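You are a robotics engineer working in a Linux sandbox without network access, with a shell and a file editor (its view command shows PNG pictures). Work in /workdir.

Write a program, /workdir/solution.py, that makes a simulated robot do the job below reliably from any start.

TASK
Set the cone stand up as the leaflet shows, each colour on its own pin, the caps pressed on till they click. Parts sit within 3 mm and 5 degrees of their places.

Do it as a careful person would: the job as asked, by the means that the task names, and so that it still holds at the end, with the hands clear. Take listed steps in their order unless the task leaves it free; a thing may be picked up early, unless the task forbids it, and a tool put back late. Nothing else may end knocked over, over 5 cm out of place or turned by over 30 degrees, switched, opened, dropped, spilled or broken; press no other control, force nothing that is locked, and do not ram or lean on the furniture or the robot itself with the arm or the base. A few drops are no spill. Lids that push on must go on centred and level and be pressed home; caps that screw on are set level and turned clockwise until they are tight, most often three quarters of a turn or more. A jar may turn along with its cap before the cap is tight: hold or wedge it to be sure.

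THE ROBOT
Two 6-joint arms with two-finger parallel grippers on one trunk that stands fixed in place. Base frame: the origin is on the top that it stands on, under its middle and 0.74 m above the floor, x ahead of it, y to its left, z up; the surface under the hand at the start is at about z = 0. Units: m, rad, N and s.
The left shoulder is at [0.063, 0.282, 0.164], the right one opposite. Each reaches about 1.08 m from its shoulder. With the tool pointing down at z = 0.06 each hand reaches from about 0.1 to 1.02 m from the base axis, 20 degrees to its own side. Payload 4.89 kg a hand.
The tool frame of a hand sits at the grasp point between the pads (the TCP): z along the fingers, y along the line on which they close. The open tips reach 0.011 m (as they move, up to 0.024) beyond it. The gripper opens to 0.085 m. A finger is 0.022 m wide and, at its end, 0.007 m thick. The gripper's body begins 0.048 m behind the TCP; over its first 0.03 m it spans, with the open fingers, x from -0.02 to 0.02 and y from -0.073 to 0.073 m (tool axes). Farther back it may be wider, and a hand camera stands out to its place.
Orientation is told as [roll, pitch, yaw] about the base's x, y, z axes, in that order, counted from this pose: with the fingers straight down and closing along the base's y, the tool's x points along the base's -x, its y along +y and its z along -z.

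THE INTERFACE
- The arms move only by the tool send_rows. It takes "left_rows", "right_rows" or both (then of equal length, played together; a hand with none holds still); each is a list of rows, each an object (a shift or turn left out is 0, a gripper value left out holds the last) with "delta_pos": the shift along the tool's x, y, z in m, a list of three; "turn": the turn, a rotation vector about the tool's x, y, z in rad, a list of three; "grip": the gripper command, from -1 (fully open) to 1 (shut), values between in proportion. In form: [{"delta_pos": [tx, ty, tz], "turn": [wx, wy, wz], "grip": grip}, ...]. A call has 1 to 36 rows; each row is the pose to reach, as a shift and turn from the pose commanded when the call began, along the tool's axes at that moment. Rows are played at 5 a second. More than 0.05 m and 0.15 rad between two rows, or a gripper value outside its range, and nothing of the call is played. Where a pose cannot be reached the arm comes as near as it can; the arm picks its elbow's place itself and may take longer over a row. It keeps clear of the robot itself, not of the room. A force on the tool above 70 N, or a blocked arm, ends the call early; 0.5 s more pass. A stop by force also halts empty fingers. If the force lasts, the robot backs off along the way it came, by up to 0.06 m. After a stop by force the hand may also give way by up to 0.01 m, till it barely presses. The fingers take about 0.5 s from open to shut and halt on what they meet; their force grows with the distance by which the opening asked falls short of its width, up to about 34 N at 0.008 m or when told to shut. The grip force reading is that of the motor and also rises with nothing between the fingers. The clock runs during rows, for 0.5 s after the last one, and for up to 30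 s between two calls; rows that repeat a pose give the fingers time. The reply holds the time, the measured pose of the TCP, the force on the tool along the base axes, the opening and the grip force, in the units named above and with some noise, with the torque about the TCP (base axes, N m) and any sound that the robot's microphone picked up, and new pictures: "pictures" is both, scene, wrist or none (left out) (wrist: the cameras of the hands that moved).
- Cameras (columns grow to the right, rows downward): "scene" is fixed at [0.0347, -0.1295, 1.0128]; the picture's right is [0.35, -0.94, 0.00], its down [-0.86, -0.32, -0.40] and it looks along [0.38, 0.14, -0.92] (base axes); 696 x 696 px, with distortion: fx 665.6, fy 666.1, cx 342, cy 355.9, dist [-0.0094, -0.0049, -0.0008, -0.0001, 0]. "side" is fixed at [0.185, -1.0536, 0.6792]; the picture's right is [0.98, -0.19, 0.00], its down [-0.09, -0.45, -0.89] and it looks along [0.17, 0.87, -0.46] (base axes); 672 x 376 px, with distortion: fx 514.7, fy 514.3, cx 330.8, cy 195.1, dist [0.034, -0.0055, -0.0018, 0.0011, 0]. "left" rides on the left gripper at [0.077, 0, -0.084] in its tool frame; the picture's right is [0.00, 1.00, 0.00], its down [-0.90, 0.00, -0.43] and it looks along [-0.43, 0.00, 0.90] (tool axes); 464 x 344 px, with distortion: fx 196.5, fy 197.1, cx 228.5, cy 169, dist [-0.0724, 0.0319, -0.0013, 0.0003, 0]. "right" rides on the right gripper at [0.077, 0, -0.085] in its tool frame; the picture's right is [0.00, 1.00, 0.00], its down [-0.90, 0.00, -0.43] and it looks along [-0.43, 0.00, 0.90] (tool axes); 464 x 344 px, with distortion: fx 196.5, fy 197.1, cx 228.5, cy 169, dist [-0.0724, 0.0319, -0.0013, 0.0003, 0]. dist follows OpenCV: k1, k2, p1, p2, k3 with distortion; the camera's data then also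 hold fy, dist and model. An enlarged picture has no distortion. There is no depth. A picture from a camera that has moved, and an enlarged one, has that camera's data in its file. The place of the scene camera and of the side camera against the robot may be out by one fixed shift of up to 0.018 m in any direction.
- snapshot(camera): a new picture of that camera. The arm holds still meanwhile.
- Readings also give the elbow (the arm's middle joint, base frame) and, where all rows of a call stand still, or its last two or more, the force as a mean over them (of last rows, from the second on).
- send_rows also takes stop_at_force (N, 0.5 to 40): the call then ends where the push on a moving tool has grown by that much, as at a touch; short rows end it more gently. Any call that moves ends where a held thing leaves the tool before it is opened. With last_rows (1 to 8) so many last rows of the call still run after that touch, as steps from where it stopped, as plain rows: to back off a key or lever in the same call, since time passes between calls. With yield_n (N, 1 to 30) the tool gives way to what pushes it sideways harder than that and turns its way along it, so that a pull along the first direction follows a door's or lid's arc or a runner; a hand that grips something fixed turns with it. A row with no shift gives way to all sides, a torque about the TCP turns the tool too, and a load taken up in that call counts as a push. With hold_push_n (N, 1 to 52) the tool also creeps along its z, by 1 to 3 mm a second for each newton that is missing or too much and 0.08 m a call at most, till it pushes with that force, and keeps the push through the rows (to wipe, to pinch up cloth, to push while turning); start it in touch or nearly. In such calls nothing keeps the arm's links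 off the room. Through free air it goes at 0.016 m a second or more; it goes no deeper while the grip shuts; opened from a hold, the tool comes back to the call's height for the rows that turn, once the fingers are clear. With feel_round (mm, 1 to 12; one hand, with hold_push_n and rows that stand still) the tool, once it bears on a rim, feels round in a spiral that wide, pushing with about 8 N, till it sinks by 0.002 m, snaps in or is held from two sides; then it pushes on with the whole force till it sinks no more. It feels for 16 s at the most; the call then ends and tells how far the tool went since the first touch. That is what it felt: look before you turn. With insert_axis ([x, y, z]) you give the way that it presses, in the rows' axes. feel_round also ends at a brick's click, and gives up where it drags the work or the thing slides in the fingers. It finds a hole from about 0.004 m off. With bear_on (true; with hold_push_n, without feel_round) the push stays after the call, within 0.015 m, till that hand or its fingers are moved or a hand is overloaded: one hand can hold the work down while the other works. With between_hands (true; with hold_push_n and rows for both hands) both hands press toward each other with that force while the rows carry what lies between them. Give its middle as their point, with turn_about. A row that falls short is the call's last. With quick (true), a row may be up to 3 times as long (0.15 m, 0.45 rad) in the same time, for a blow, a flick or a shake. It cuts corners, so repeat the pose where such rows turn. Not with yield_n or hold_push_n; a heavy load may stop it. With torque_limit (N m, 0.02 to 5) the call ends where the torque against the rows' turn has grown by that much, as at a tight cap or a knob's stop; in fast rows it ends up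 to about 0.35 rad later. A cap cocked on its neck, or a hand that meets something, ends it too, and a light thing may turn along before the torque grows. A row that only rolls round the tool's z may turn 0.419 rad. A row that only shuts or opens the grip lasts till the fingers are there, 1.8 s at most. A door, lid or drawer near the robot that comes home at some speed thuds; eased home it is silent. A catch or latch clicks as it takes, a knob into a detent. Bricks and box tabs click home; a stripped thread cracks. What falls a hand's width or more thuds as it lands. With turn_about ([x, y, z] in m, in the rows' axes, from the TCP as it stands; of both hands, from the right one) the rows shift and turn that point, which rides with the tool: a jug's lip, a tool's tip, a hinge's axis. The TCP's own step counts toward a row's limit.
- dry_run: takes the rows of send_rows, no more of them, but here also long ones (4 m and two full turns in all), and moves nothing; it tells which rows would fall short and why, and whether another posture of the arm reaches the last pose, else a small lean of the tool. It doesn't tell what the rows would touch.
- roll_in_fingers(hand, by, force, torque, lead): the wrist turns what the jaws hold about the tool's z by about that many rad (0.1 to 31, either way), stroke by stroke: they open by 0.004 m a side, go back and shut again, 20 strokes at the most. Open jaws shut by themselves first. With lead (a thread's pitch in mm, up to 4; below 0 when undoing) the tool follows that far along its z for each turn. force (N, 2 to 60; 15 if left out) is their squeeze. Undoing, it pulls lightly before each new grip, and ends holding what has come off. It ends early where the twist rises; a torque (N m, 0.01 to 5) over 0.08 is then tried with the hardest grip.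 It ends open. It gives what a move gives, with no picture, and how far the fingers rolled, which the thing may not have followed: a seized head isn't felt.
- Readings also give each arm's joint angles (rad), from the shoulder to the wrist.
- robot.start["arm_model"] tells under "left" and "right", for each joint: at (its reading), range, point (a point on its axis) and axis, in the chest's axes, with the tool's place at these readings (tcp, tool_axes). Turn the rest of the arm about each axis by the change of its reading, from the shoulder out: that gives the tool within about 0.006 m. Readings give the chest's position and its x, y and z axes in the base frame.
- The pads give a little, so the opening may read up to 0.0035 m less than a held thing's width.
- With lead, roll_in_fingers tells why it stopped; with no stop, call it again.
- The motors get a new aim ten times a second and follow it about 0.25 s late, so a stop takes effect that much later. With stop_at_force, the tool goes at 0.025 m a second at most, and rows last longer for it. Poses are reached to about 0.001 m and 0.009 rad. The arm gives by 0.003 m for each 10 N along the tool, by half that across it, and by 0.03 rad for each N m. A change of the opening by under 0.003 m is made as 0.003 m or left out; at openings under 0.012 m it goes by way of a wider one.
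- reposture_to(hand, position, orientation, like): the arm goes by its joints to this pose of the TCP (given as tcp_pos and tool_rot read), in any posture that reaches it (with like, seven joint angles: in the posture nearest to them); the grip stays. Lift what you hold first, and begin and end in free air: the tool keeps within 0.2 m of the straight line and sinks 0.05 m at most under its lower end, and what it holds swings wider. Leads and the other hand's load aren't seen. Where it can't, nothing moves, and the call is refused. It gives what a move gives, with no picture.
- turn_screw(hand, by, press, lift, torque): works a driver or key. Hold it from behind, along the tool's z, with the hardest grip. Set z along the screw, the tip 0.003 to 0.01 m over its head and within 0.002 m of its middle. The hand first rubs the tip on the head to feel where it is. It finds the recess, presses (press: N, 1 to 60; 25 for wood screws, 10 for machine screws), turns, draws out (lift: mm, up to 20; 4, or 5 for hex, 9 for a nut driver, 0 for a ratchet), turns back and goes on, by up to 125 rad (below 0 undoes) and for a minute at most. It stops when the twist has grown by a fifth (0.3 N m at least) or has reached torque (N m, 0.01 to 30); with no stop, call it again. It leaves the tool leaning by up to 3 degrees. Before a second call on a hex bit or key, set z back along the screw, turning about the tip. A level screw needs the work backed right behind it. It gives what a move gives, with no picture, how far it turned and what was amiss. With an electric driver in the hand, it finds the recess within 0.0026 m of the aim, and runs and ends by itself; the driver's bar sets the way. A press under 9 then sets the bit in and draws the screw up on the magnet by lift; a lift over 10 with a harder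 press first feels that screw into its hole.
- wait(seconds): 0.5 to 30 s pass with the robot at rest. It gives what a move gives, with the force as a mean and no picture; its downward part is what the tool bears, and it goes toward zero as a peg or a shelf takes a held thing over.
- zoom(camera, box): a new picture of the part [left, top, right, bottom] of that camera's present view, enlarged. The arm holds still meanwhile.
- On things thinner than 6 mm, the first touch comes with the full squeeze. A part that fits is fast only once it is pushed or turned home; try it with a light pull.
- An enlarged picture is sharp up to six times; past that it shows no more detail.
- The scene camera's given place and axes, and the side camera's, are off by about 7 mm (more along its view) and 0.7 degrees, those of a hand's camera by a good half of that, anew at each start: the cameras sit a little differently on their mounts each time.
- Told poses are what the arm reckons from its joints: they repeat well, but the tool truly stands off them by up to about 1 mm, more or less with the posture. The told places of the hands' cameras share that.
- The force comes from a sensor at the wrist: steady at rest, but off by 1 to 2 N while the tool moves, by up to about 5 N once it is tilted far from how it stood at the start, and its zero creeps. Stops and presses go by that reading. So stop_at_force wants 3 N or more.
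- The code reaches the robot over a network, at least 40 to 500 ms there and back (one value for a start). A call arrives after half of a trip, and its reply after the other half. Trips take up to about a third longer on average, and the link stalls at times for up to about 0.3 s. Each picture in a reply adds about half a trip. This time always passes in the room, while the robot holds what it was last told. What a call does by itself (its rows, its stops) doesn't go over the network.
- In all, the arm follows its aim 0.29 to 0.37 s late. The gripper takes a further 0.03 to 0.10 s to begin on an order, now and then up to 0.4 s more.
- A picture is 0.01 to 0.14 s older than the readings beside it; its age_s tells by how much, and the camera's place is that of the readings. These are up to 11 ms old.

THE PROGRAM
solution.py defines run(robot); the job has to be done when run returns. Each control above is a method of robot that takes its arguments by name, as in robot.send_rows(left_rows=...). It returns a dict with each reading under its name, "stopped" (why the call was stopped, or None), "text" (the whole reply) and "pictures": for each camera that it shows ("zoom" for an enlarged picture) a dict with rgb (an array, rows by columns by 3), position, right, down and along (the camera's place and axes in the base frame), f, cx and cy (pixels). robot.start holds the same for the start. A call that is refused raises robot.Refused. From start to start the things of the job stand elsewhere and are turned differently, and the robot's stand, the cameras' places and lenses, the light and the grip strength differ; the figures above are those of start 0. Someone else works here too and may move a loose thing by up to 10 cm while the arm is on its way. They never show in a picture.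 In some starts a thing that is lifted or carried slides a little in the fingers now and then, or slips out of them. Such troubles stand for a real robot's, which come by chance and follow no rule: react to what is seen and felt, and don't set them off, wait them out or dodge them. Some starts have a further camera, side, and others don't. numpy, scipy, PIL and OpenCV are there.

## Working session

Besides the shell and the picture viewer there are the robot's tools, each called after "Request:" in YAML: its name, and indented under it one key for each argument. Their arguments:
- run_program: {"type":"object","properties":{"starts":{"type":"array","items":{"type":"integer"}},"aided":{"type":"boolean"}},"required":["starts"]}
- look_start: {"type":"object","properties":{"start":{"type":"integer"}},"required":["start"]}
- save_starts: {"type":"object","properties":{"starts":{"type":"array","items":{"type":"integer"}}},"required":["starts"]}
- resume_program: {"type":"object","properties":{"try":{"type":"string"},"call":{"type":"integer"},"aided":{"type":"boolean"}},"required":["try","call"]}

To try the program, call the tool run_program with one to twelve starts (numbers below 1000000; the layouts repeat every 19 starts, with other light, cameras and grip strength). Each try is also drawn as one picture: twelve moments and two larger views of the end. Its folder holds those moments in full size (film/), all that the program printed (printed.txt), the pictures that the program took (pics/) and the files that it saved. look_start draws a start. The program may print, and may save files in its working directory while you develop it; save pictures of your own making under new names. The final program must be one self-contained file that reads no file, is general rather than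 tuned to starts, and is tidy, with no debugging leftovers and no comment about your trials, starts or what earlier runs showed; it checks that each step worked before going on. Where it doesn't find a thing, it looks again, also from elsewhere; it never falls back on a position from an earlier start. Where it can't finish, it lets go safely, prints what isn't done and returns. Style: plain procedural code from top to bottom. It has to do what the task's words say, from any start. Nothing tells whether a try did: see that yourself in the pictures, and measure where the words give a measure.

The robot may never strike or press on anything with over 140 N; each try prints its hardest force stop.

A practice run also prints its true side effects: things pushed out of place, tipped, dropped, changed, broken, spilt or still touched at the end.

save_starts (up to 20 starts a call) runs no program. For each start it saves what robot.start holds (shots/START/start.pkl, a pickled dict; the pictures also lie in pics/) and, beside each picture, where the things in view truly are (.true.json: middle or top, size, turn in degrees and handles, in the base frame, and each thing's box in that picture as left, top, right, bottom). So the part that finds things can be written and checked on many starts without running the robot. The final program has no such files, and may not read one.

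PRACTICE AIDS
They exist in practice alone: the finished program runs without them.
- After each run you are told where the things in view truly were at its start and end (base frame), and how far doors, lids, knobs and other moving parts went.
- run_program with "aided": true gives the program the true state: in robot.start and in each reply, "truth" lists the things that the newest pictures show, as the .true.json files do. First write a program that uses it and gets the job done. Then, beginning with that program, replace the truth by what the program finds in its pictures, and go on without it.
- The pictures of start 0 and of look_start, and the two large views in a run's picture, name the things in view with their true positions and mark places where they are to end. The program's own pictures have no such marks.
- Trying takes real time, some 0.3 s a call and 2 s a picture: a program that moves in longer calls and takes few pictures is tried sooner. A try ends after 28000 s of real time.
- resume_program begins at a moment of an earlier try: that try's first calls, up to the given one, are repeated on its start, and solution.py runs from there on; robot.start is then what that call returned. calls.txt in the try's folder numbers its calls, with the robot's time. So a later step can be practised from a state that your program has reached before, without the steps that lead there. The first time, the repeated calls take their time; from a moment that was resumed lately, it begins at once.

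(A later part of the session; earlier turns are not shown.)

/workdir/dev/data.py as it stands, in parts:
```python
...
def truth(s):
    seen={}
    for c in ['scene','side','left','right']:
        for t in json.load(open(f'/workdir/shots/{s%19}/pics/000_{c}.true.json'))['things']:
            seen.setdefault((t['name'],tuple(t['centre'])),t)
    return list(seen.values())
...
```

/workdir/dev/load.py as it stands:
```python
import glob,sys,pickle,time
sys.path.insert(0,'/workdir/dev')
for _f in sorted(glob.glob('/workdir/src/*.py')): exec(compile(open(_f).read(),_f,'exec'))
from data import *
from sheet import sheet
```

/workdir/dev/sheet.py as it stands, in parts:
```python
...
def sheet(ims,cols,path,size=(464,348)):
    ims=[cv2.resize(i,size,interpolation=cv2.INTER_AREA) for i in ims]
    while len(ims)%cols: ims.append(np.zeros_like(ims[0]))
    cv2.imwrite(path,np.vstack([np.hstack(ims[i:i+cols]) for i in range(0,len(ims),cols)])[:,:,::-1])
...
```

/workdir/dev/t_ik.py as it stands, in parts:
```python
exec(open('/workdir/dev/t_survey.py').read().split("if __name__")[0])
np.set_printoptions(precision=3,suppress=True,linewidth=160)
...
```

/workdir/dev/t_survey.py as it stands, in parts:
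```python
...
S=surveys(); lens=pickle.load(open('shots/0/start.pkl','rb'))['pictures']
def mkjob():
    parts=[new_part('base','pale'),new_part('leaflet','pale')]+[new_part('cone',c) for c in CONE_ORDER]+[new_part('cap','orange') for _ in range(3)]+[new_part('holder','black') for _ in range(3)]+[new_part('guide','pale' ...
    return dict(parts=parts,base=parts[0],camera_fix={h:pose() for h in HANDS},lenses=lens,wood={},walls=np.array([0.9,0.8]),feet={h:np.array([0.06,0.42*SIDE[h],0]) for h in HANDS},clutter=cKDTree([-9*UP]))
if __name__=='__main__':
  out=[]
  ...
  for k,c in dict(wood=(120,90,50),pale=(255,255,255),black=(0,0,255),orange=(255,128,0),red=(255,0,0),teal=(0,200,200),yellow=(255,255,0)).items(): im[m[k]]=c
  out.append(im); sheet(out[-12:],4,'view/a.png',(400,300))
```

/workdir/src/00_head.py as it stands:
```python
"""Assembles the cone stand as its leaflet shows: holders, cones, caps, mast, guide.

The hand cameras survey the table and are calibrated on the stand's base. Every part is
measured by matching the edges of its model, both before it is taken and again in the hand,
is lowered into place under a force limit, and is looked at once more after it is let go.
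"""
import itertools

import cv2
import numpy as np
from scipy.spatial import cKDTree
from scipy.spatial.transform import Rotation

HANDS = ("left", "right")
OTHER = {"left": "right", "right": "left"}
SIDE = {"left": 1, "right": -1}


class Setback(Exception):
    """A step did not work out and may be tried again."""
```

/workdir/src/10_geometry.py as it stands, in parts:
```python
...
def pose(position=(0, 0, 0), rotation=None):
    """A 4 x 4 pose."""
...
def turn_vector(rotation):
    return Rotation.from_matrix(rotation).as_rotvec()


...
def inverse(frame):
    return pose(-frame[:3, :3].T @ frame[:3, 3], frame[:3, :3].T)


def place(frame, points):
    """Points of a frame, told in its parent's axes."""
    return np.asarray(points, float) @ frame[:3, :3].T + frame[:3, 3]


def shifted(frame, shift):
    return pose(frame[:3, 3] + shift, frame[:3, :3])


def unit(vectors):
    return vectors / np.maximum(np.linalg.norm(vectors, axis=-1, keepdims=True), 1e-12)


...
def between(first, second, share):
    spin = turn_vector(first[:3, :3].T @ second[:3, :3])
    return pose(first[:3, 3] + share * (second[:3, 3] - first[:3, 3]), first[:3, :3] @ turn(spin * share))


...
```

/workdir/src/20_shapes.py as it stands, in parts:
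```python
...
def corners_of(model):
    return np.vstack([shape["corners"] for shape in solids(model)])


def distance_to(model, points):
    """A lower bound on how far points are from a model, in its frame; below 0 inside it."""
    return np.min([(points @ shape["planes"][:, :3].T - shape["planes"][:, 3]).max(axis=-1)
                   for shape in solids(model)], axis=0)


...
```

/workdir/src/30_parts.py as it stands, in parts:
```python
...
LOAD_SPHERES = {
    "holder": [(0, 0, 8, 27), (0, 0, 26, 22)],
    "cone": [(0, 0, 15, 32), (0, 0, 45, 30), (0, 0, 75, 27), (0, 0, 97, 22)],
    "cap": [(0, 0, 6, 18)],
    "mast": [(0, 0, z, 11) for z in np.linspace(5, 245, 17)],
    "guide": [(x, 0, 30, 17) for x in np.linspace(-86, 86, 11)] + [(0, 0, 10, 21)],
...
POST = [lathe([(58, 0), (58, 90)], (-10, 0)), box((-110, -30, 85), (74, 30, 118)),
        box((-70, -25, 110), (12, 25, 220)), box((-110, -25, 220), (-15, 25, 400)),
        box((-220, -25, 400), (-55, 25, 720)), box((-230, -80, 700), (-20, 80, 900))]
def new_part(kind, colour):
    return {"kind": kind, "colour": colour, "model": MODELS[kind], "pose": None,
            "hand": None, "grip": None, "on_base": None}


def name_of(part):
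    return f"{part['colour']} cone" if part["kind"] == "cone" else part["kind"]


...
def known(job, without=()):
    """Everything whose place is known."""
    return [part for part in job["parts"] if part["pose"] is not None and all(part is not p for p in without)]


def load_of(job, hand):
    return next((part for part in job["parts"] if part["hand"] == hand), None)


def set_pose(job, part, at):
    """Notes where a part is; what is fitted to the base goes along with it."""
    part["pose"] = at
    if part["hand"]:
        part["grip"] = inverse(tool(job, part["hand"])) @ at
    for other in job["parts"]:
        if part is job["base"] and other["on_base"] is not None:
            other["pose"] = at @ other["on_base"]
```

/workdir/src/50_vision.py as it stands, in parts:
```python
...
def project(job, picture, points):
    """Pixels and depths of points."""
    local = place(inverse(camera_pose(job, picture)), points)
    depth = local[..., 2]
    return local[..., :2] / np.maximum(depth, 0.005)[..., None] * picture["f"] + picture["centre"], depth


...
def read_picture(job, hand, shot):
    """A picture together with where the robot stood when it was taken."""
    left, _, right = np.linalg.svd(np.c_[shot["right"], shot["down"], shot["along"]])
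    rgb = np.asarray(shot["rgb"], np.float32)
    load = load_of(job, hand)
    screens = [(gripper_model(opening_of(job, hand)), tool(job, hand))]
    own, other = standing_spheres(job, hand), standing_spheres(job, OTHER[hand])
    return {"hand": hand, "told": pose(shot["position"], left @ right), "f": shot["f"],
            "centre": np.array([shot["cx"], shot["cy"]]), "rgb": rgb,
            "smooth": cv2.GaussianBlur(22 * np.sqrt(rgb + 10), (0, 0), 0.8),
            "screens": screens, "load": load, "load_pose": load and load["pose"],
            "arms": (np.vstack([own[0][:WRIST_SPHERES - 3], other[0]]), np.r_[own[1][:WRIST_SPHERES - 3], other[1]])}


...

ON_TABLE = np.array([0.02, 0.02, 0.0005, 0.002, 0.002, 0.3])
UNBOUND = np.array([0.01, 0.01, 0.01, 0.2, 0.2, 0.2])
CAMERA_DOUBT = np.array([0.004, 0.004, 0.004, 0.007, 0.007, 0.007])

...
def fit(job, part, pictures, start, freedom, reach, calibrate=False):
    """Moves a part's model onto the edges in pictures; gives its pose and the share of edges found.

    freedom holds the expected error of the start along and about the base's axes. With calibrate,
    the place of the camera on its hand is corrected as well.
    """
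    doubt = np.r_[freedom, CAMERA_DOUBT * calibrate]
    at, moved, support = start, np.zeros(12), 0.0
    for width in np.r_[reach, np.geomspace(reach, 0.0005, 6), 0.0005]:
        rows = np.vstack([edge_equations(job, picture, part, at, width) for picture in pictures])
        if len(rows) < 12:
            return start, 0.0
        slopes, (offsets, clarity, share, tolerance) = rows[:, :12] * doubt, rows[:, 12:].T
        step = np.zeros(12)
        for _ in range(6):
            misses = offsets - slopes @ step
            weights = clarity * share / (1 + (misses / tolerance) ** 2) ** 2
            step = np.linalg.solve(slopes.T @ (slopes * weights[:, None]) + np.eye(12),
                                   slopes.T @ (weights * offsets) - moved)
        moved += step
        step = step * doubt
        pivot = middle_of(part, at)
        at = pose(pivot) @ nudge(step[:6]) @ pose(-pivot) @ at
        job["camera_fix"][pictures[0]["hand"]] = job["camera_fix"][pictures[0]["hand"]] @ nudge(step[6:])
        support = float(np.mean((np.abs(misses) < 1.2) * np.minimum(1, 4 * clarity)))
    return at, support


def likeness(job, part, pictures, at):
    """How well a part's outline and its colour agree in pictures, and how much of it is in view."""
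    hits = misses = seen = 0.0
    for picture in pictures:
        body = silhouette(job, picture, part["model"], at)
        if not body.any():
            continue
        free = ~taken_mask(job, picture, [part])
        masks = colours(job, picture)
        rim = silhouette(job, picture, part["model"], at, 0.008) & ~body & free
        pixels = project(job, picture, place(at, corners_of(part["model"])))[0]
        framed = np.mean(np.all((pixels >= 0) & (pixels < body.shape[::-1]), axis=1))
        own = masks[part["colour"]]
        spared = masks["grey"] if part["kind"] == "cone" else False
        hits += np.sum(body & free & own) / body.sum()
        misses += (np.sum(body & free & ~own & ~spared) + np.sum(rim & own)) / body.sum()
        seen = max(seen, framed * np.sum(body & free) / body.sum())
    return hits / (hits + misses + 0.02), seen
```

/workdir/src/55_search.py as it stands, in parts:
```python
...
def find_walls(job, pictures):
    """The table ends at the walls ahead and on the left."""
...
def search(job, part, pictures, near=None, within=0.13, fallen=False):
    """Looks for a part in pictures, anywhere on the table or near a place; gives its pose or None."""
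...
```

```bash
cd /workdir && cat > dev/t_leaf.py <<'E'
exec(open('/workdir/dev/t_survey.py').read().split("if __name__")[0])
out=[]
for s in S:
    job=mkjob(); pics=[]
    for z in S[s][0][1:]:
        job['state']=z['reading']; pics.append(read_picture(job,z['cam'],z))
    find_walls(job,pics); L=job['parts'][1]; at=search(job,L,pics)
    u,v=np.meshgrid(np.linspace(-0.21,0.21,300),np.linspace(0.3,0,210))
    P=place(at,np.dstack([u,0*u,v]))
    p=pics[1]; px=project(job,p,P)[0].astype(np.float32)
    im=cv2.remap(p['rgb'],px,None,cv2.INTER_CUBIC).clip(0,255).astype(np.uint8); cv2.putText(im,str(s%19),(250,20),0,0.7,(255,0,0),2); out.append(im)
sheet(out,5,'view/a.png',(300,210))
print([ (t['name'],t['size']) for t in truth(1) if 'press' in t['name'] or 'die' in t['name']])
E
python3 dev/t_leaf.py
```

```text
[('press spindle', [0.032, 0.032, 0.126]), ('press frame', [0.125, 0.2, 0.145]), ('punch die', [0.034, 0.034, 0.029])]/workdir/src/50_vision.py:247: DeprecationWarning: Bitwise inversion '~' on bool is deprecated and will be removed in Python 3.16. This returns the bitwise inversion of the underlying int object and is usually not what you expect from negating a bool. Use the 'not' operator for boolean negation or ~int(x) if you really want the bitwise inversion of the underlying int.
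  misses += (np.sum(body & free & ~own & ~spared) + np.sum(rim & own)) / body.sum()
```

View /workdir/view/a.png

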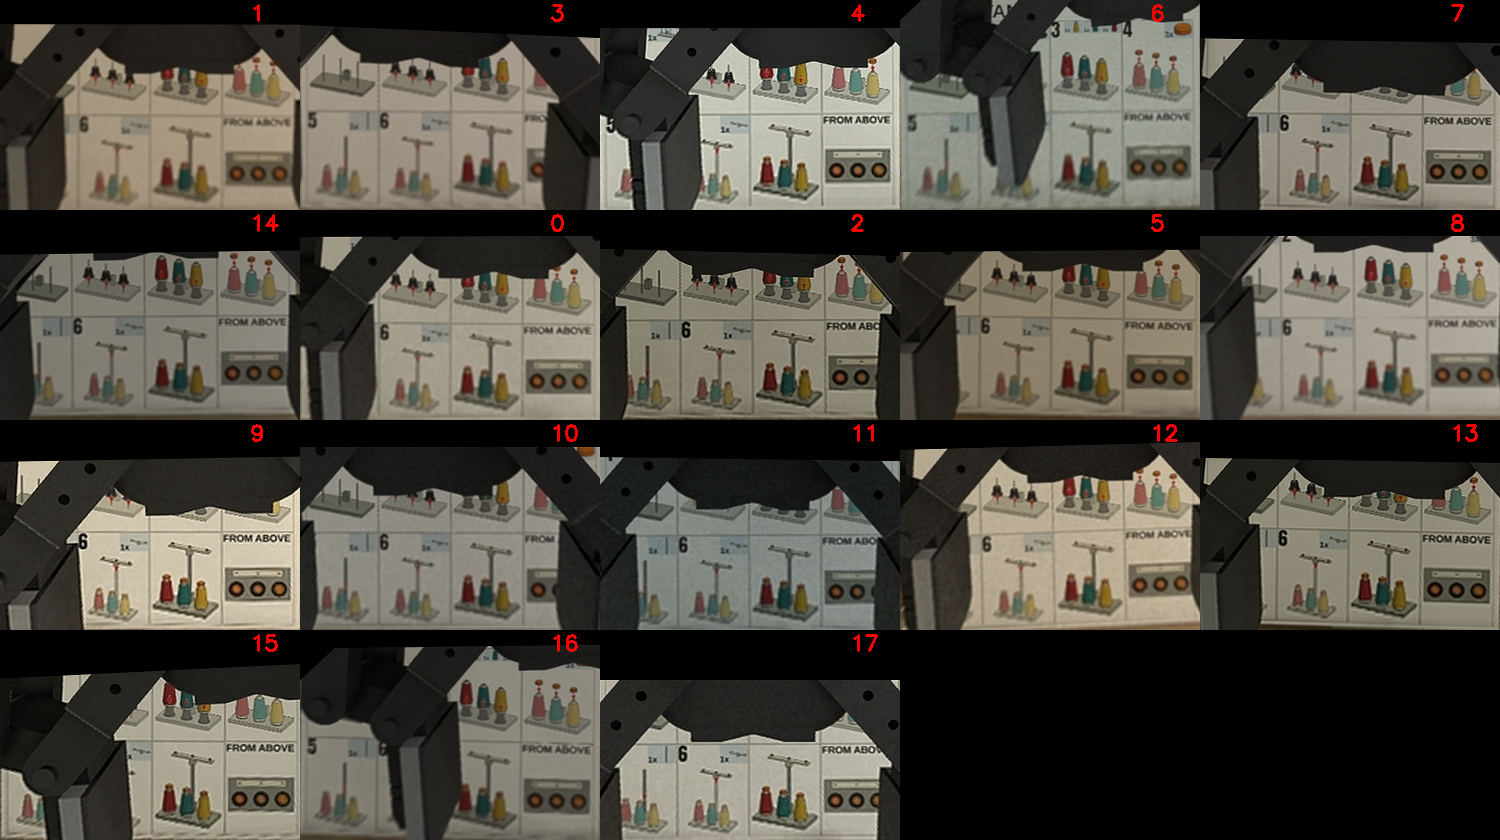

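```bash
cd /workdir && cat > src/40_arm.py <<'E'
# ---------------------------------------------------------------- the arms and the room they need

SHOULDER_HEIGHT, SHOULDER_OFFSET, WRIST_OFFSET = 0.164, 0.138, 0.134
UPPER_ARM, FOREARM, WRIST_LINK, HAND_LENGTH = 0.425, 0.392, 0.100, 0.242
JOINT_RANGES = np.array([(-2.9, 2.9), (-1.6, 1.9), (0.35, 2.75), (-1.05, 4.65), (0.3, 2.84), (-2.95, 2.95)])
FULLY_OPEN = 0.085

# An arm's spheres run from its foot to its load; these are the indices at which its sections begin.
SHOULDER, ELBOW, WRIST, HAND, LOAD = 3, 16, 35, 39, 69
BLOCKED = 1000.0


def tool(job, hand):
    state = job["state"]
    rotation = Rotation.from_euler("xyz", state[f"{hand}_tool_rot"]).as_matrix()
    return pose(state[f"{hand}_tcp_pos"], rotation @ TOOL_DOWN)


def opening_of(job, hand):
    return float(np.clip(job["state"][f"{hand}_gripper_width"], 0, FULLY_OPEN))


def finger_tip(opening):
    """How far the tips reach beyond the TCP."""
    return 0.024 - 0.057 + np.sqrt(0.057 ** 2 - (opening / 2 - 0.006) ** 2)


def gripper_model(opening):
    """What the hand's own camera sees of the gripper."""
    half, tip = 500 * opening, 1000 * finger_tip(opening)
    model = [box((-19, -44, -72), (19, 44, -47))]
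    for side in (-1, 1):
        model += [box((-11, side * half, tip - 39), (11, side * (half + 8), tip)),
                  box((-8, side * half, tip - 39), (8, side * (half + 14), tip - 5)),
                  box((-15, side * (half - 1), -72), (15, side * 76, tip - 37)),
                  box((-19, side * (half / 2 - 1), -72), (19, side * (half + 10), tip - 58))]
    return model


def hand_spheres(opening, load=None, grip=None):
    """Rows of x, y, z and radius in the tool's frame; the first twelve are the finger pads."""
    half, tip = 500 * opening, 1000 * finger_tip(opening)
    spheres = [(x, side * (half + y), tip - z, radius) for side in (-1, 1) for x in (-6, 6)
               for y, z, radius in ((4, 4, 5.5), (6.5, 14, 7.5), (6.5, 28, 7.5))]
    for side in (-1, 1):
        near = np.array([0, side * (half + 23), tip - 51])
        far = np.array([0, side * 57, -68 - 20 * (opening / FULLY_OPEN) ** 2])
        spheres += [(*(near + share * (far - near)), 14) for share in (0, 0.5, 1)]
        spheres += [(0, side * (half + 8), tip - 45, 14), (0, side * 22, -72, 23)]
    spheres += [(0, 0, -68, 22), (-42, 0, -95, 22), (-42, 0, -108, 22), (81, 0, -99, 20), (55, 0, -114, 10)]
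    spheres += [(0, 0, -z, 44) for z in (122, 150, 180)]
    spheres = np.array(spheres, float) / 1000
    if load is not None:
        carried = np.array(LOAD_SPHERES[load["kind"]], float) / 1000
        spheres = np.vstack([spheres, np.c_[place(grip, carried[:, :3]), carried[:, 3]]])
    return spheres


def level_axes(azimuth):
    ahead = np.c_[np.cos(azimuth), np.sin(azimuth), 0 * azimuth]
    return ahead, np.cross(UP, ahead)


def joints_for(job, hand, tools):
    """Joint angles, elbow up, for tool poses; NaN out of reach."""
    tools = np.asarray(tools).reshape(-1, 4, 4)
    along, across = tools[:, :3, 2], tools[:, :3, 0]
    out = tools[:, :3, 3] - HAND_LENGTH * along - job["feet"][hand] - SHOULDER_HEIGHT * UP
    with np.errstate(invalid="ignore"):
        azimuth = np.arctan2(out[:, 1], out[:, 0]) + SIDE[hand] * np.arcsin(WRIST_OFFSET / np.hypot(*out.T[:2]))
        ahead, left = level_axes(azimuth)
        link = unit(np.cross(along, left))
        forward, upward = np.sum((out - WRIST_LINK * link) * ahead, axis=1), (out - WRIST_LINK * link)[:, 2]
        bend = np.arccos((forward ** 2 + upward ** 2 - UPPER_ARM ** 2 - FOREARM ** 2) / (2 * UPPER_ARM * FOREARM))
    lift = np.arctan2(forward, upward) - np.arctan2(FOREARM * np.sin(bend), UPPER_ARM + FOREARM * np.cos(bend))
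    pitch = np.arctan2(-link[:, 2], np.sum(link * ahead, axis=1))
    roll = np.arctan2(np.sum(np.cross(-link, across) * along, axis=1), -np.sum(link * across, axis=1))
    return np.c_[azimuth, lift, bend, lift + bend - pitch, np.arccos(np.sum(along * left, axis=1).clip(-1, 1)), roll]


def arm_chain(job, hand, joints):
    """For rows of joint angles: the tool poses, and centres and radii of spheres from foot to wrist."""
    azimuth, lift, bend, nod, swivel, roll = np.atleast_2d(joints).T[:, :, None]
    ahead, left = level_axes(azimuth[:, 0])
    inward = -SIDE[hand] * left
    link = np.cos(lift + bend - nod) * ahead - np.sin(lift + bend - nod) * UP
    along = np.cos(swivel) * left + np.sin(swivel) * np.cross(left, link)
    across = -np.cos(roll) * link - np.sin(roll) * np.cross(along, link)
    shoulder = job["feet"][hand] + SHOULDER_HEIGHT * UP + 0 * ahead
    elbow = shoulder + UPPER_ARM * (np.sin(lift) * ahead + np.cos(lift) * UP)
    cuff = elbow + FOREARM * (np.sin(lift + bend) * ahead + np.cos(lift + bend) * UP)
    wrist = cuff + WRIST_OFFSET * inward + WRIST_LINK * link
    tools = np.tile(np.eye(4), (len(wrist), 1, 1))
    tools[:, :3] = np.stack([across, np.cross(along, across), along, wrist + HAND_LENGTH * along], axis=-1)

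    stretches = [(shoulder - 0.134 * UP, shoulder, 3, 0.075),
                 (shoulder + 0.07 * inward, shoulder + 0.16 * inward, 4, 0.064),
                 (shoulder + SHOULDER_OFFSET * inward, elbow + SHOULDER_OFFSET * inward, 9, 0.056),
                 (elbow + 0.16 * inward, elbow, 5, 0.066), (elbow, cuff, 10, 0.048),
                 (cuff - 0.005 * inward, cuff + WRIST_OFFSET * inward, 4, 0.05),
                 (wrist - 0.115 * link, wrist - 0.05 * link, 2, 0.052),
                 (wrist - 0.015 * along, wrist + 0.03 * along, 2, 0.052)]
    centres = [first + share * (last - first) for first, last, count, _ in stretches
               for share in np.linspace(0, 1, count)]
    radii = [radius for _, _, count, radius in stretches for _ in range(count)]
    return tools, np.stack(centres, axis=1), np.array(radii)


def arm_spheres(job, hand, joints, own=None):
    """Centres and radii of the spheres round an arm; own, if given, are those of its hand and load."""
    if own is None:
        load = load_of(job, hand)
        own = hand_spheres(opening_of(job, hand), load, load and load["grip"])
    tools, centres, radii = arm_chain(job, hand, joints)
    in_room = np.einsum("nij,kj->nki", tools[:, :3, :3], own[:, :3]) + tools[:, None, :3, 3]
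    return np.nan_to_num(np.concatenate([centres, in_room], axis=1), nan=-9.0), np.r_[radii, own[:, 3]]


def standing_spheres(job, hand):
    centres, radii = arm_spheres(job, hand, joints_for(job, hand, tool(job, hand)))
    return centres[0], radii


def sphere_gaps(centres, radii, other_centres, other_radii):
    """For each posture, the least gap between two sets of spheres."""
    squares = (np.sum(centres ** 2, axis=-1)[..., None] + np.sum(other_centres ** 2, axis=-1)[..., None, :]
               - 2 * centres @ np.swapaxes(other_centres, -1, -2))
    return (np.sqrt(squares.clip(0)) - radii[:, None] - other_radii).min(axis=(1, 2))


def model_gaps(model, at, centres, radii):
    """For each posture, the least gap between its spheres and a model."""
    local = place(inverse(at), centres)
    corners = corners_of(model)
    gaps = np.linalg.norm(local - local.clip(corners.min(axis=0), corners.max(axis=0)), axis=-1)
    near = gaps - radii < 0.04
    gaps[near] = np.maximum(distance_to(model, local[near]), np.where(gaps[near] > 0, gaps[near], -1))
    return (gaps - radii).min(axis=1)


def room_gaps(job, joints, centres, radii, without=(), landing=False):
    """For each posture, the gaps to the table, the walls, the robot's fixed parts and every thing.

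    When landing, the finger pads may come close to the table and the load may touch what it is set on.
    """
    in_range = np.all((joints > JOINT_RANGES[:, 0]) & (joints < JOINT_RANGES[:, 1]), axis=1)
    heights = centres[..., 2] - radii
    heights[:, :SHOULDER] = 1
    if landing:
        heights[:, HAND:HAND + 12] = heights[:, LOAD:] = 1
    moving, sizes = centres[:, SHOULDER:], radii[SHOULDER:]
    gaps = [np.where(in_range, 1.0, -1.0), heights.min(axis=1),
            (job["walls"] - moving[..., :2] - sizes[:, None]).min(axis=(1, 2)),
            model_gaps(POST, pose(), moving, sizes),
            sphere_gaps(centres[:, WRIST:], radii[WRIST:], centres[:, :ELBOW], radii[:ELBOW]),
            (job["clutter"].query(moving, distance_upper_bound=0.15)[0] - sizes).min(axis=1).clip(0.003, 1)]
    for part in known(job, without):
        if not part["hand"]:
            end = LOAD if landing and (part is job["base"] or part["seat"]) else None
            gaps.append(model_gaps(part["model"], part["pose"], centres[:, SHOULDER:end], radii[SHOULDER:end]))
    return np.stack(gaps, axis=1)


def risk(gaps):
    """A cost for each posture that rises as its gaps close, and is very high where one is shut."""
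    return np.exp(-gaps.clip(0) / 0.012).sum(axis=-1) + BLOCKED * (gaps.min(axis=-1) < 0.001)


def parkings(job, hand):
    """Postures in which an arm can wait, its hand held high."""
    outward = (0.0, 0.3, -0.3, -0.6, 0.7, 1.1, 1.6, 2.1)
    joints = np.array([(SIDE[hand] * azimuth, lift, bend, lift + bend, np.pi / 2, 0)
                       for lift, bend in ((-0.3, 1.6), (-0.65, 1.6)) for azimuth in outward])
    return joints[room_gaps(job, joints, *arm_spheres(job, hand, joints)).min(axis=1) > 0.005]


def prospects(job, hand, columns, own=None, without=(), landing=False):
    """For each run of tool poses, its risk with the other arm parked as well as it can be."""
    count = len(columns)
    joints = joints_for(job, hand, columns)
    centres, radii = arm_spheres(job, hand, joints, own)
    gaps = room_gaps(job, joints, centres, radii, without, landing)
    costs = risk(gaps.reshape(count, -1, gaps.shape[1]).min(axis=1))
    steps = np.abs(np.diff(joints.reshape(count, -1, 6), axis=1)).max(axis=(1, 2), initial=0)
    costs += BLOCKED * (steps > 1) + 0.02 * np.nan_to_num(np.abs(joints[:, 5])).reshape(count, -1).max(axis=1)
    open_runs = np.flatnonzero(costs < BLOCKED)
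    if len(open_runs):
        centres = centres.reshape(count, -1, *centres.shape[1:])[open_runs][:, [0, -1]].reshape(-1, *centres.shape[1:])
        others, sizes = arm_spheres(job, OTHER[hand], parkings(job, OTHER[hand]))
        apart = [sphere_gaps(centres, radii, other, sizes).reshape(-1, 2).min(axis=1) for other in others]
        costs[open_runs] += risk(np.max(apart, axis=0, initial=0)[:, None] - 0.01)
    return costs


E
cat > src/45_motion.py <<'E'
# ---------------------------------------------------------------- moving

def note(job, reply):
    """Takes in a reply of the robot."""
    job["state"] = reply
    for part in job["parts"]:
        if part["hand"]:
            part["pose"] = tool(job, part["hand"]) @ part["grip"]


def rows_to(job, hand, tools):
    steps = inverse(tool(job, hand)) @ np.asarray(tools)
    return {f"{hand}_rows": [{"delta_pos": step[:3, 3].tolist(), "turn": turn_vector(step[:3, :3]).tolist()}
                             for step in steps]}


def check_load(job, hand):
    load = load_of(job, hand)
    if load and opening_of(job, hand) < load["width"] - 0.008:
        load["hand"], load["lost"] = None, True
        raise Setback(f"the {name_of(load)} slipped out of the {hand} hand")


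def play(job, hand, tools, **options):
    """Runs the tool through poses; tells whether a touch or a block stopped it."""
    for first in range(0, len(tools), 24):
        note(job, job["robot"].send_rows(**rows_to(job, hand, tools[first:first + 24]), **options))
        check_load(job, hand)
        if job["state"]["stopped"]:
            return True
    return False


def line(start, end, step=0.03):
    distance, angle = gap(start, end)
    count = int(max(distance / step, angle / 0.1)) + 1
    return [between(start, end, (index + 1) / count) for index in range(count)]


def glide(job, hand, target):
    """A straight move through free air."""
    if play(job, hand, line(tool(job, hand), target)) or gap(tool(job, hand), target)[0] > 0.008:
        raise Setback(f"the {hand} arm was held up")


def rise(job, hand, height):
    glide(job, hand, shifted(tool(job, hand), height * UP))


def feel_down(job, hand, depth, step, force):
    """Lowers the tool in small steps; tells whether it met that force."""
    start = tool(job, hand)
    return depth > 0 and play(job, hand, line(start, shifted(start, -depth * UP), step), stop_at_force=force)


def settle(job, hand, target, point=(0, 0, 0), tolerance=0.0003):
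    """Goes to a pose close by, then shifts until a point of the tool's frame is where it belongs."""
    glide(job, hand, target)
    for _ in range(4):
        miss = place(target, point) - place(tool(job, hand), point)
        if np.linalg.norm(miss) < tolerance:
            break
        glide(job, hand, shifted(tool(job, hand), miss))


def set_opening(job, hand, opening):
    grip = float(np.clip(1 - 2 * opening / FULLY_OPEN, -1, 1))
    note(job, job["robot"].send_rows(**{f"{hand}_rows": [{"grip": grip}]}))


def in_reach(job, hand, tools):
    """Asks the robot whether it could follow a run of poses."""
    chosen = np.unique(np.linspace(len(tools) - 1, 0, 30).astype(int))
    return "fall short" not in job["robot"].dry_run(**rows_to(job, hand, [tools[index] for index in chosen]))["text"]


def swing(job, hand, first, last):
    """Evenly spaced postures from one to another, close enough to be played as rows."""
    joints = np.linspace(first, last, 20)
    tools = arm_chain(job, hand, joints)[0]
    shifts = np.linalg.norm(np.diff(tools[:, :3, 3], axis=0), axis=1)
    turns = np.linalg.norm(np.diff(tools[:, :3, :3], axis=0), axis=(1, 2)) / np.sqrt(2)
    count = int(max(19 * shifts.max() / 0.04, 19 * turns.max() / 0.12, np.abs(last - first).max() / 0.12)) + 1
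    return np.linspace(first, last, count + 1)[1:]


def route_cost(job, hand, legs):
    """The length of a route, weighed by its risk and by how low it sweeps over the table."""
    joints = np.vstack([joints_for(job, hand, tool(job, hand))] + legs)
    joints = np.vstack([np.linspace(first, last, 2, endpoint=False) for first, last in zip(joints, joints[1:])])
    steps = np.abs(np.diff(joints, axis=0, append=joints[-1:])).max(axis=1)
    if not steps.max() < 0.5:
        return np.inf
    centres, radii = arm_spheres(job, hand, joints)
    gaps = np.c_[room_gaps(job, joints, centres, radii),
                 sphere_gaps(centres, radii, *standing_spheres(job, OTHER[hand])) - 0.01]
    gaps = gaps + (0.0015 - gaps[0]).clip(0)
    lowest = (centres[:, HAND:, 2] - radii[HAND:]).min(axis=1)
    sweep = np.linalg.norm(np.diff(centres[:, HAND:, :2], axis=0, append=centres[-1:, HAND:, :2]), axis=-1).max(axis=1)
    hazard = risk(gaps)
    return steps @ (1 + 25 * hazard) + BLOCKED * (hazard.max() >= BLOCKED) + 400 * sweep @ (0.17 - lowest).clip(0)


def routes(job, hand, goal, vias):
    """Ways to a goal: straight up, swinging across by one of some postures, and straight down."""
    start = tool(job, hand)
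    rises = {tuple(round(max(0.0, height - end[2, 3]), 3) for end in (start, goal))
             for height in (0, 0.22, 0.3, 0.38, 0.46, 0.56)}
    for (up, down), via in itertools.product(sorted(rises), vias):
        climb = joints_for(job, hand, line(start, shifted(start, up * UP)))
        drop = joints_for(job, hand, [shifted(goal, down * UP)] + line(shifted(goal, down * UP), goal))
        stops = np.vstack([climb[-1], *via, drop[0]])
        if np.isfinite(stops).all():
            across = [swing(job, hand, first, last) for first, last in zip(stops, stops[1:])]
            yield [climb] * (up > 0) + across + [drop[1:]] * (down > 0)


def travel(job, hand, goal, onward=()):
    """Takes the tool to a goal by a clear route, if it can go on from there through some more poses."""
    random = np.random.default_rng(len(job["state"]["text"]))
    middle = joints_for(job, hand, [tool(job, hand), goal]).mean(axis=0)
    rated = []
    for vias in ([()], [[parking] for parking in parkings(job, hand)[:4]],
                 [[middle + random.normal(0, 0.45, 6)] for _ in range(25)]):
        rated += [(route_cost(job, hand, legs), legs) for legs in routes(job, hand, goal, vias)]
        rated.sort(key=lambda entry: entry[0])
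        if rated and rated[0][0] < 25:
            break
    for cost, legs in rated[:4]:
        legs = [arm_chain(job, hand, leg)[0] for leg in legs]
        if cost < BLOCKED and in_reach(job, hand, [*np.vstack(legs), *onward]):
            for leg in legs:
                if play(job, hand, leg) or gap(tool(job, hand), leg[-1])[0] > 0.015:
                    raise Setback(f"the {hand} arm was held up")
            return True
    return False


def make_room(job, hand, tools):
    """Parks the other arm clear of where a hand is to work."""
    other = OTHER[hand]
    postures = parkings(job, other)
    working = arm_spheres(job, hand, joints_for(job, hand, [tools[0], tools[-1]]))
    centres, radii = arm_spheres(job, other, postures)
    apart = np.array([sphere_gaps(*working, parked, radii).min() for parked in centres])
    away = np.abs(postures - joints_for(job, other, tool(job, other))).max(axis=1)
    merit = apart.clip(None, 0.09) - 0.01 * away - 0.005 * np.abs(postures[:, 0])
    merit -= 0.05 * risk(room_gaps(job, postures, centres, radii))
    for index in np.argsort(-merit)[:4]:
        if apart[index] > 0.01 and (away[index] < 0.05 or travel(job, other, arm_chain(job, other, postures[index])[0][0])):
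            return True
    return False


def go_to(job, hand, tools):
    """Brings a hand to the first of a run of poses; tells whether there was a way."""
    if make_room(job, hand, tools) and travel(job, hand, tools[0], tools[1:]):
        return True
    retreat = arm_chain(job, hand, parkings(job, hand)[:1])[0]
    return (len(retreat) > 0 and travel(job, hand, retreat[0])
            and make_room(job, hand, tools) and travel(job, hand, tools[0], tools[1:]))


E
python3 - <<'E'
import re
p='/workdir/src/30_parts.py'; s=open(p).read()
s=s.replace('''"hand": None, "grip": None, "on_base": None}''','''"hand": None, "grip": None, "width": None, "seat": None, "lost": False}''')
s=s.replace('''    part["pose"] = at
    if part["hand"]:
        part["grip"] = inverse(tool(job, part["hand"])) @ at
    for other in job["parts"]:
        if part is job["base"] and other["on_base"] is not None:
            other["pose"] = at @ other["on_base"]
''','''    if part is job["base"]:
        for other in known(job):
            if other["seat"]:
                other["pose"] = at @ inverse(part["pose"]) @ other["pose"]
    if part["hand"]:
        part["grip"] = inverse(tool(job, part["hand"])) @ at
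    part["pose"] = at
''')
open(p,'w').write(s)
p='/workdir/src/50_vision.py'; s=open(p).read()
s=s.replace('masks["grey"] if part["kind"] == "cone" else False','masks["grey"] & (part["kind"] == "cone")')
s=s.replace('WRIST_SPHERES - 3','WRIST - 4')
s=s.replace('''ON_TABLE = np.array([0.02, 0.02, 0.0005, 0.002, 0.002, 0.3])
UNBOUND = np.array([0.01, 0.01, 0.01, 0.2, 0.2, 0.2])
''','''ON_TABLE = np.diag([0.02, 0.02, 0.0005, 0.002, 0.002, 0.3])
UNBOUND = np.diag([0.01, 0.01, 0.01, 0.2, 0.2, 0.2])
''')
s=s.replace('''    freedom holds the expected error of the start along and about the base's axes. With calibrate,
    the place of the camera on its hand is corrected as well.
    """
    doubt = np.r_[freedom, CAMERA_DOUBT * calibrate]''','''    The columns of freedom are the errors to expect of the start, as shifts and turns in the base's
    axes. With calibrate, the place of the camera on its hand is corrected as well.
    """
    doubt = block_diag(freedom, np.diag(CAMERA_DOUBT * calibrate))''')
s=s.replace('rows[:, :12] * doubt','rows[:, :12] @ doubt').replace('step = step * doubt','step = doubt @ step')
open(p,'w').write(s)
p='/workdir/src/00_head.py'; s=open(p).read()
s=s.replace('from scipy.spatial import','from scipy.linalg import block_diag\nfrom scipy.spatial import')
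open(p,'w').write(s)
E
cat > dev/t_ik.py <<'E'
exec(open('/workdir/dev/t_survey.py').read().split("if __name__")[0])
job=mkjob(); rng=np.random.default_rng(0)
for h in HANDS:
    q=np.array([0,0.2,1.5,1.6,1.57,0])+rng.normal(0,0.3,(100,6))
    T,c,r=arm_chain(job,h,q); print(np.abs(joints_for(job,h,T)-q).max(), c.shape, len(hand_spheres(0.03)))
E
python3 dev/t_ik.py; timeout 560 python3 dev/t_survey.py
```

```text
1.1102230246251565e-15 (100, 39, 3) 30
1.3322676295501878e-15 (100, 39, 3) 30
1 walls [0.694 0.596]  bas 1/88/96 lea 2/72/86 con 1/80/64 con 2/82/80 con 2/79/65 cap 1/83/89 cap 1/82/87 cap 2/75/86 hol 1/74/66 hol 1/78/61 hol 1/78/61 gui 2/100/89 mas 2/93/88 clutter 5916 3 9s
3 walls [0.748 0.548]  bas 1/86/96 lea 1/96/87 con 6/53/61 con 1/78/75 con 10/57/61 cap 1/84/89 cap 1/82/87 cap 0/69/91 hol 1/78/62 hol 1/70/68 hol 1/78/59 gui 1/98/93 mas 1/96/91 clutter 5075 462 9s
4 walls [0.7   0.638]  bas 0/89/96 lea 1/91/85 con 1/89/71 con 0/90/73 con 0/84/63 cap 1/88/92 cap 1/85/87 cap 0/77/91 hol 1/82/72 hol 0/79/72 hol 1/77/72 gui 1/100/87 mas 1/85/78 clutter 6457 9 9s
6 walls [0.649 0.638]  bas 2/90/95 lea 2/92/82 con 9/61/51 con 2/85/76 con 0/86/72 cap 1/92/88 cap 2/82/89 cap 2/82/89 hol 1/80/66 hol 2/80/66 hol 1/80/61 gui 2/97/92 mas 2/78/71 clutter 5880 19 9s
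7 walls [0.745 0.548]  bas 2/89/96 lea 1/80/86 con 3/86/52 con 3/86/81 con 10/57/62 cap 3/82/88 cap 3/75/89 cap 3/81/83 hol 2/77/71 hol 2/79/67 hol 3/76/61 gui 2/92/92 mas 3/98/89 clutter 4989 322 8s
14 walls [0.754 0.551]  bas 1/84/93 lea 2/69/85 con 9/63/61 con 2/85/74 con 2/86/63 cap 0/86/87 cap 2/81/86 cap 2/80/81 hol 3/70/70 hol 2/69/69 hol 3/71/62 gui 2/90/92 mas 1/92/83 clutter 5032 479 11s
19 walls [0.694 0.593]  bas 2/86/96 lea 3/71/86 con 9/55/56 con 3/87/81 con 3/85/54 cap 2/80/90 cap 2/81/88 cap 2/75/85 hol 2/78/71 hol 2/80/66 hol 2/74/69 gui 2/99/77 mas 3/85/84 clutter 5209 0 10s
21 walls [0.751 0.596]  bas 2/80/95 lea 4/76/85 con 2/75/63 con 3/74/73 con 2/69/68 cap 2/78/85 cap 2/81/86 cap 2/72/87 hol 1/79/71 hol 1/77/64 hol 1/75/63 gui 1/90/89 mas 2/94/84 clutter 5578 356 10s
24 walls [0.748 0.548]  bas 1/85/93 lea 2/71/84 con 2/87/68 con 1/84/78 con 0/87/63 cap 1/85/86 cap 1/84/87 cap 1/78/88 hol 2/74/67 hol 2/77/64 hol 2/75/65 gui 2/96/89 mas 1/87/79 clutter 5055 489 11s
27 walls [0.703 0.596]  bas 0/83/96 lea 4/72/87 con 1/78/65 con 1/83/51 con 1/80/64 cap 1/85/90 cap 1/83/86 cap 0/79/89 hol 1/74/68 hol 1/77/62 hol 1/75/62 gui 0/98/92 mas 1/92/86 clutter 5717 0 11s
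28 walls [0.754 0.644]  bas 1/86/95 lea 4/84/84 con 1/83/67 con 1/87/77 con 1/86/67 cap 1/90/87 cap 1/87/78 cap 1/83/58 hol 1/83/72 hol 0/81/72 hol 1/78/67 gui 1/100/77 mas 0/91/83 clutter 6005 478 10s
29 walls [0.694 0.548]  bas 0/90/97 lea 0/91/87 con 1/83/67 con 1/86/80 con 1/82/66 cap 1/87/86 cap 0/76/89 cap 1/72/92 hol 1/77/77 hol 1/79/68 hol 1/76/66 gui 0/99/95 mas 1/84/83 clutter 4348 0 11s
30 walls [0.751 0.539]  bas 1/87/96 lea 2/96/86 con 2/86/68 con 12/56/58 con 2/83/64 cap 1/85/90 cap 1/82/86 cap 2/77/76 hol 2/78/70 hol 2/78/72 hol 2/76/67 gui 2/97/92 mas 1/95/85 clutter 4962 481 10s
31 walls [0.703 0.59 ]  bas 2/57/89 lea 1/65/83 con 3/62/66 con 3/55/64 con 11/68/60 cap 11/57/64 cap 1/58/60 cap 8/55/62 hol 2/66/54 hol 11/55/58 hol 10/51/60 gui 2/81/65 mast MISSING clutter 5630 169 12s
32 walls [0.748 0.596]  bas 2/88/96 lea 3/84/85 con 3/82/68 con 2/87/78 con 2/85/65 cap 3/86/89 cap 2/81/88 cap 2/73/93 hol 0/81/73 hol 1/78/72 hol 2/76/67 gui 1/97/94 mas 1/88/84 clutter 5893 522 11s
34 walls [0.76  0.647]  bas 3/79/95 lea 2/75/83 con 1/81/64 con 2/75/73 con 3/79/67 cap 1/90/83 cap 2/72/85 cap 2/74/82 hol 2/79/67 hol 2/73/70 hol 2/79/63 gui 1/97/88 mas 1/94/83 clutter 6500 892 10s
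35 walls [0.7   0.698]  bas 1/91/94 lea 3/72/82 con 1/89/63 con 2/88/71 con 1/78/64 cap 1/81/88 cap 2/81/88 cap 1/75/89 hol 3/79/68 hol 2/76/70 hol 2/77/65 gui 2/99/93 mas 2/90/83 clutter 6382 9 10s
36 walls [0.751 0.536]  bas 3/65/94 lea 2/89/86 con 1/78/61 con 2/78/53 con 3/77/65 cap 3/78/84 cap 2/73/83 cap 2/62/83 hol 1/74/70 hol 2/73/66 hol 3/70/63 gui 3/92/87 mas 2/75/76 clutter 4870 442 12s
```

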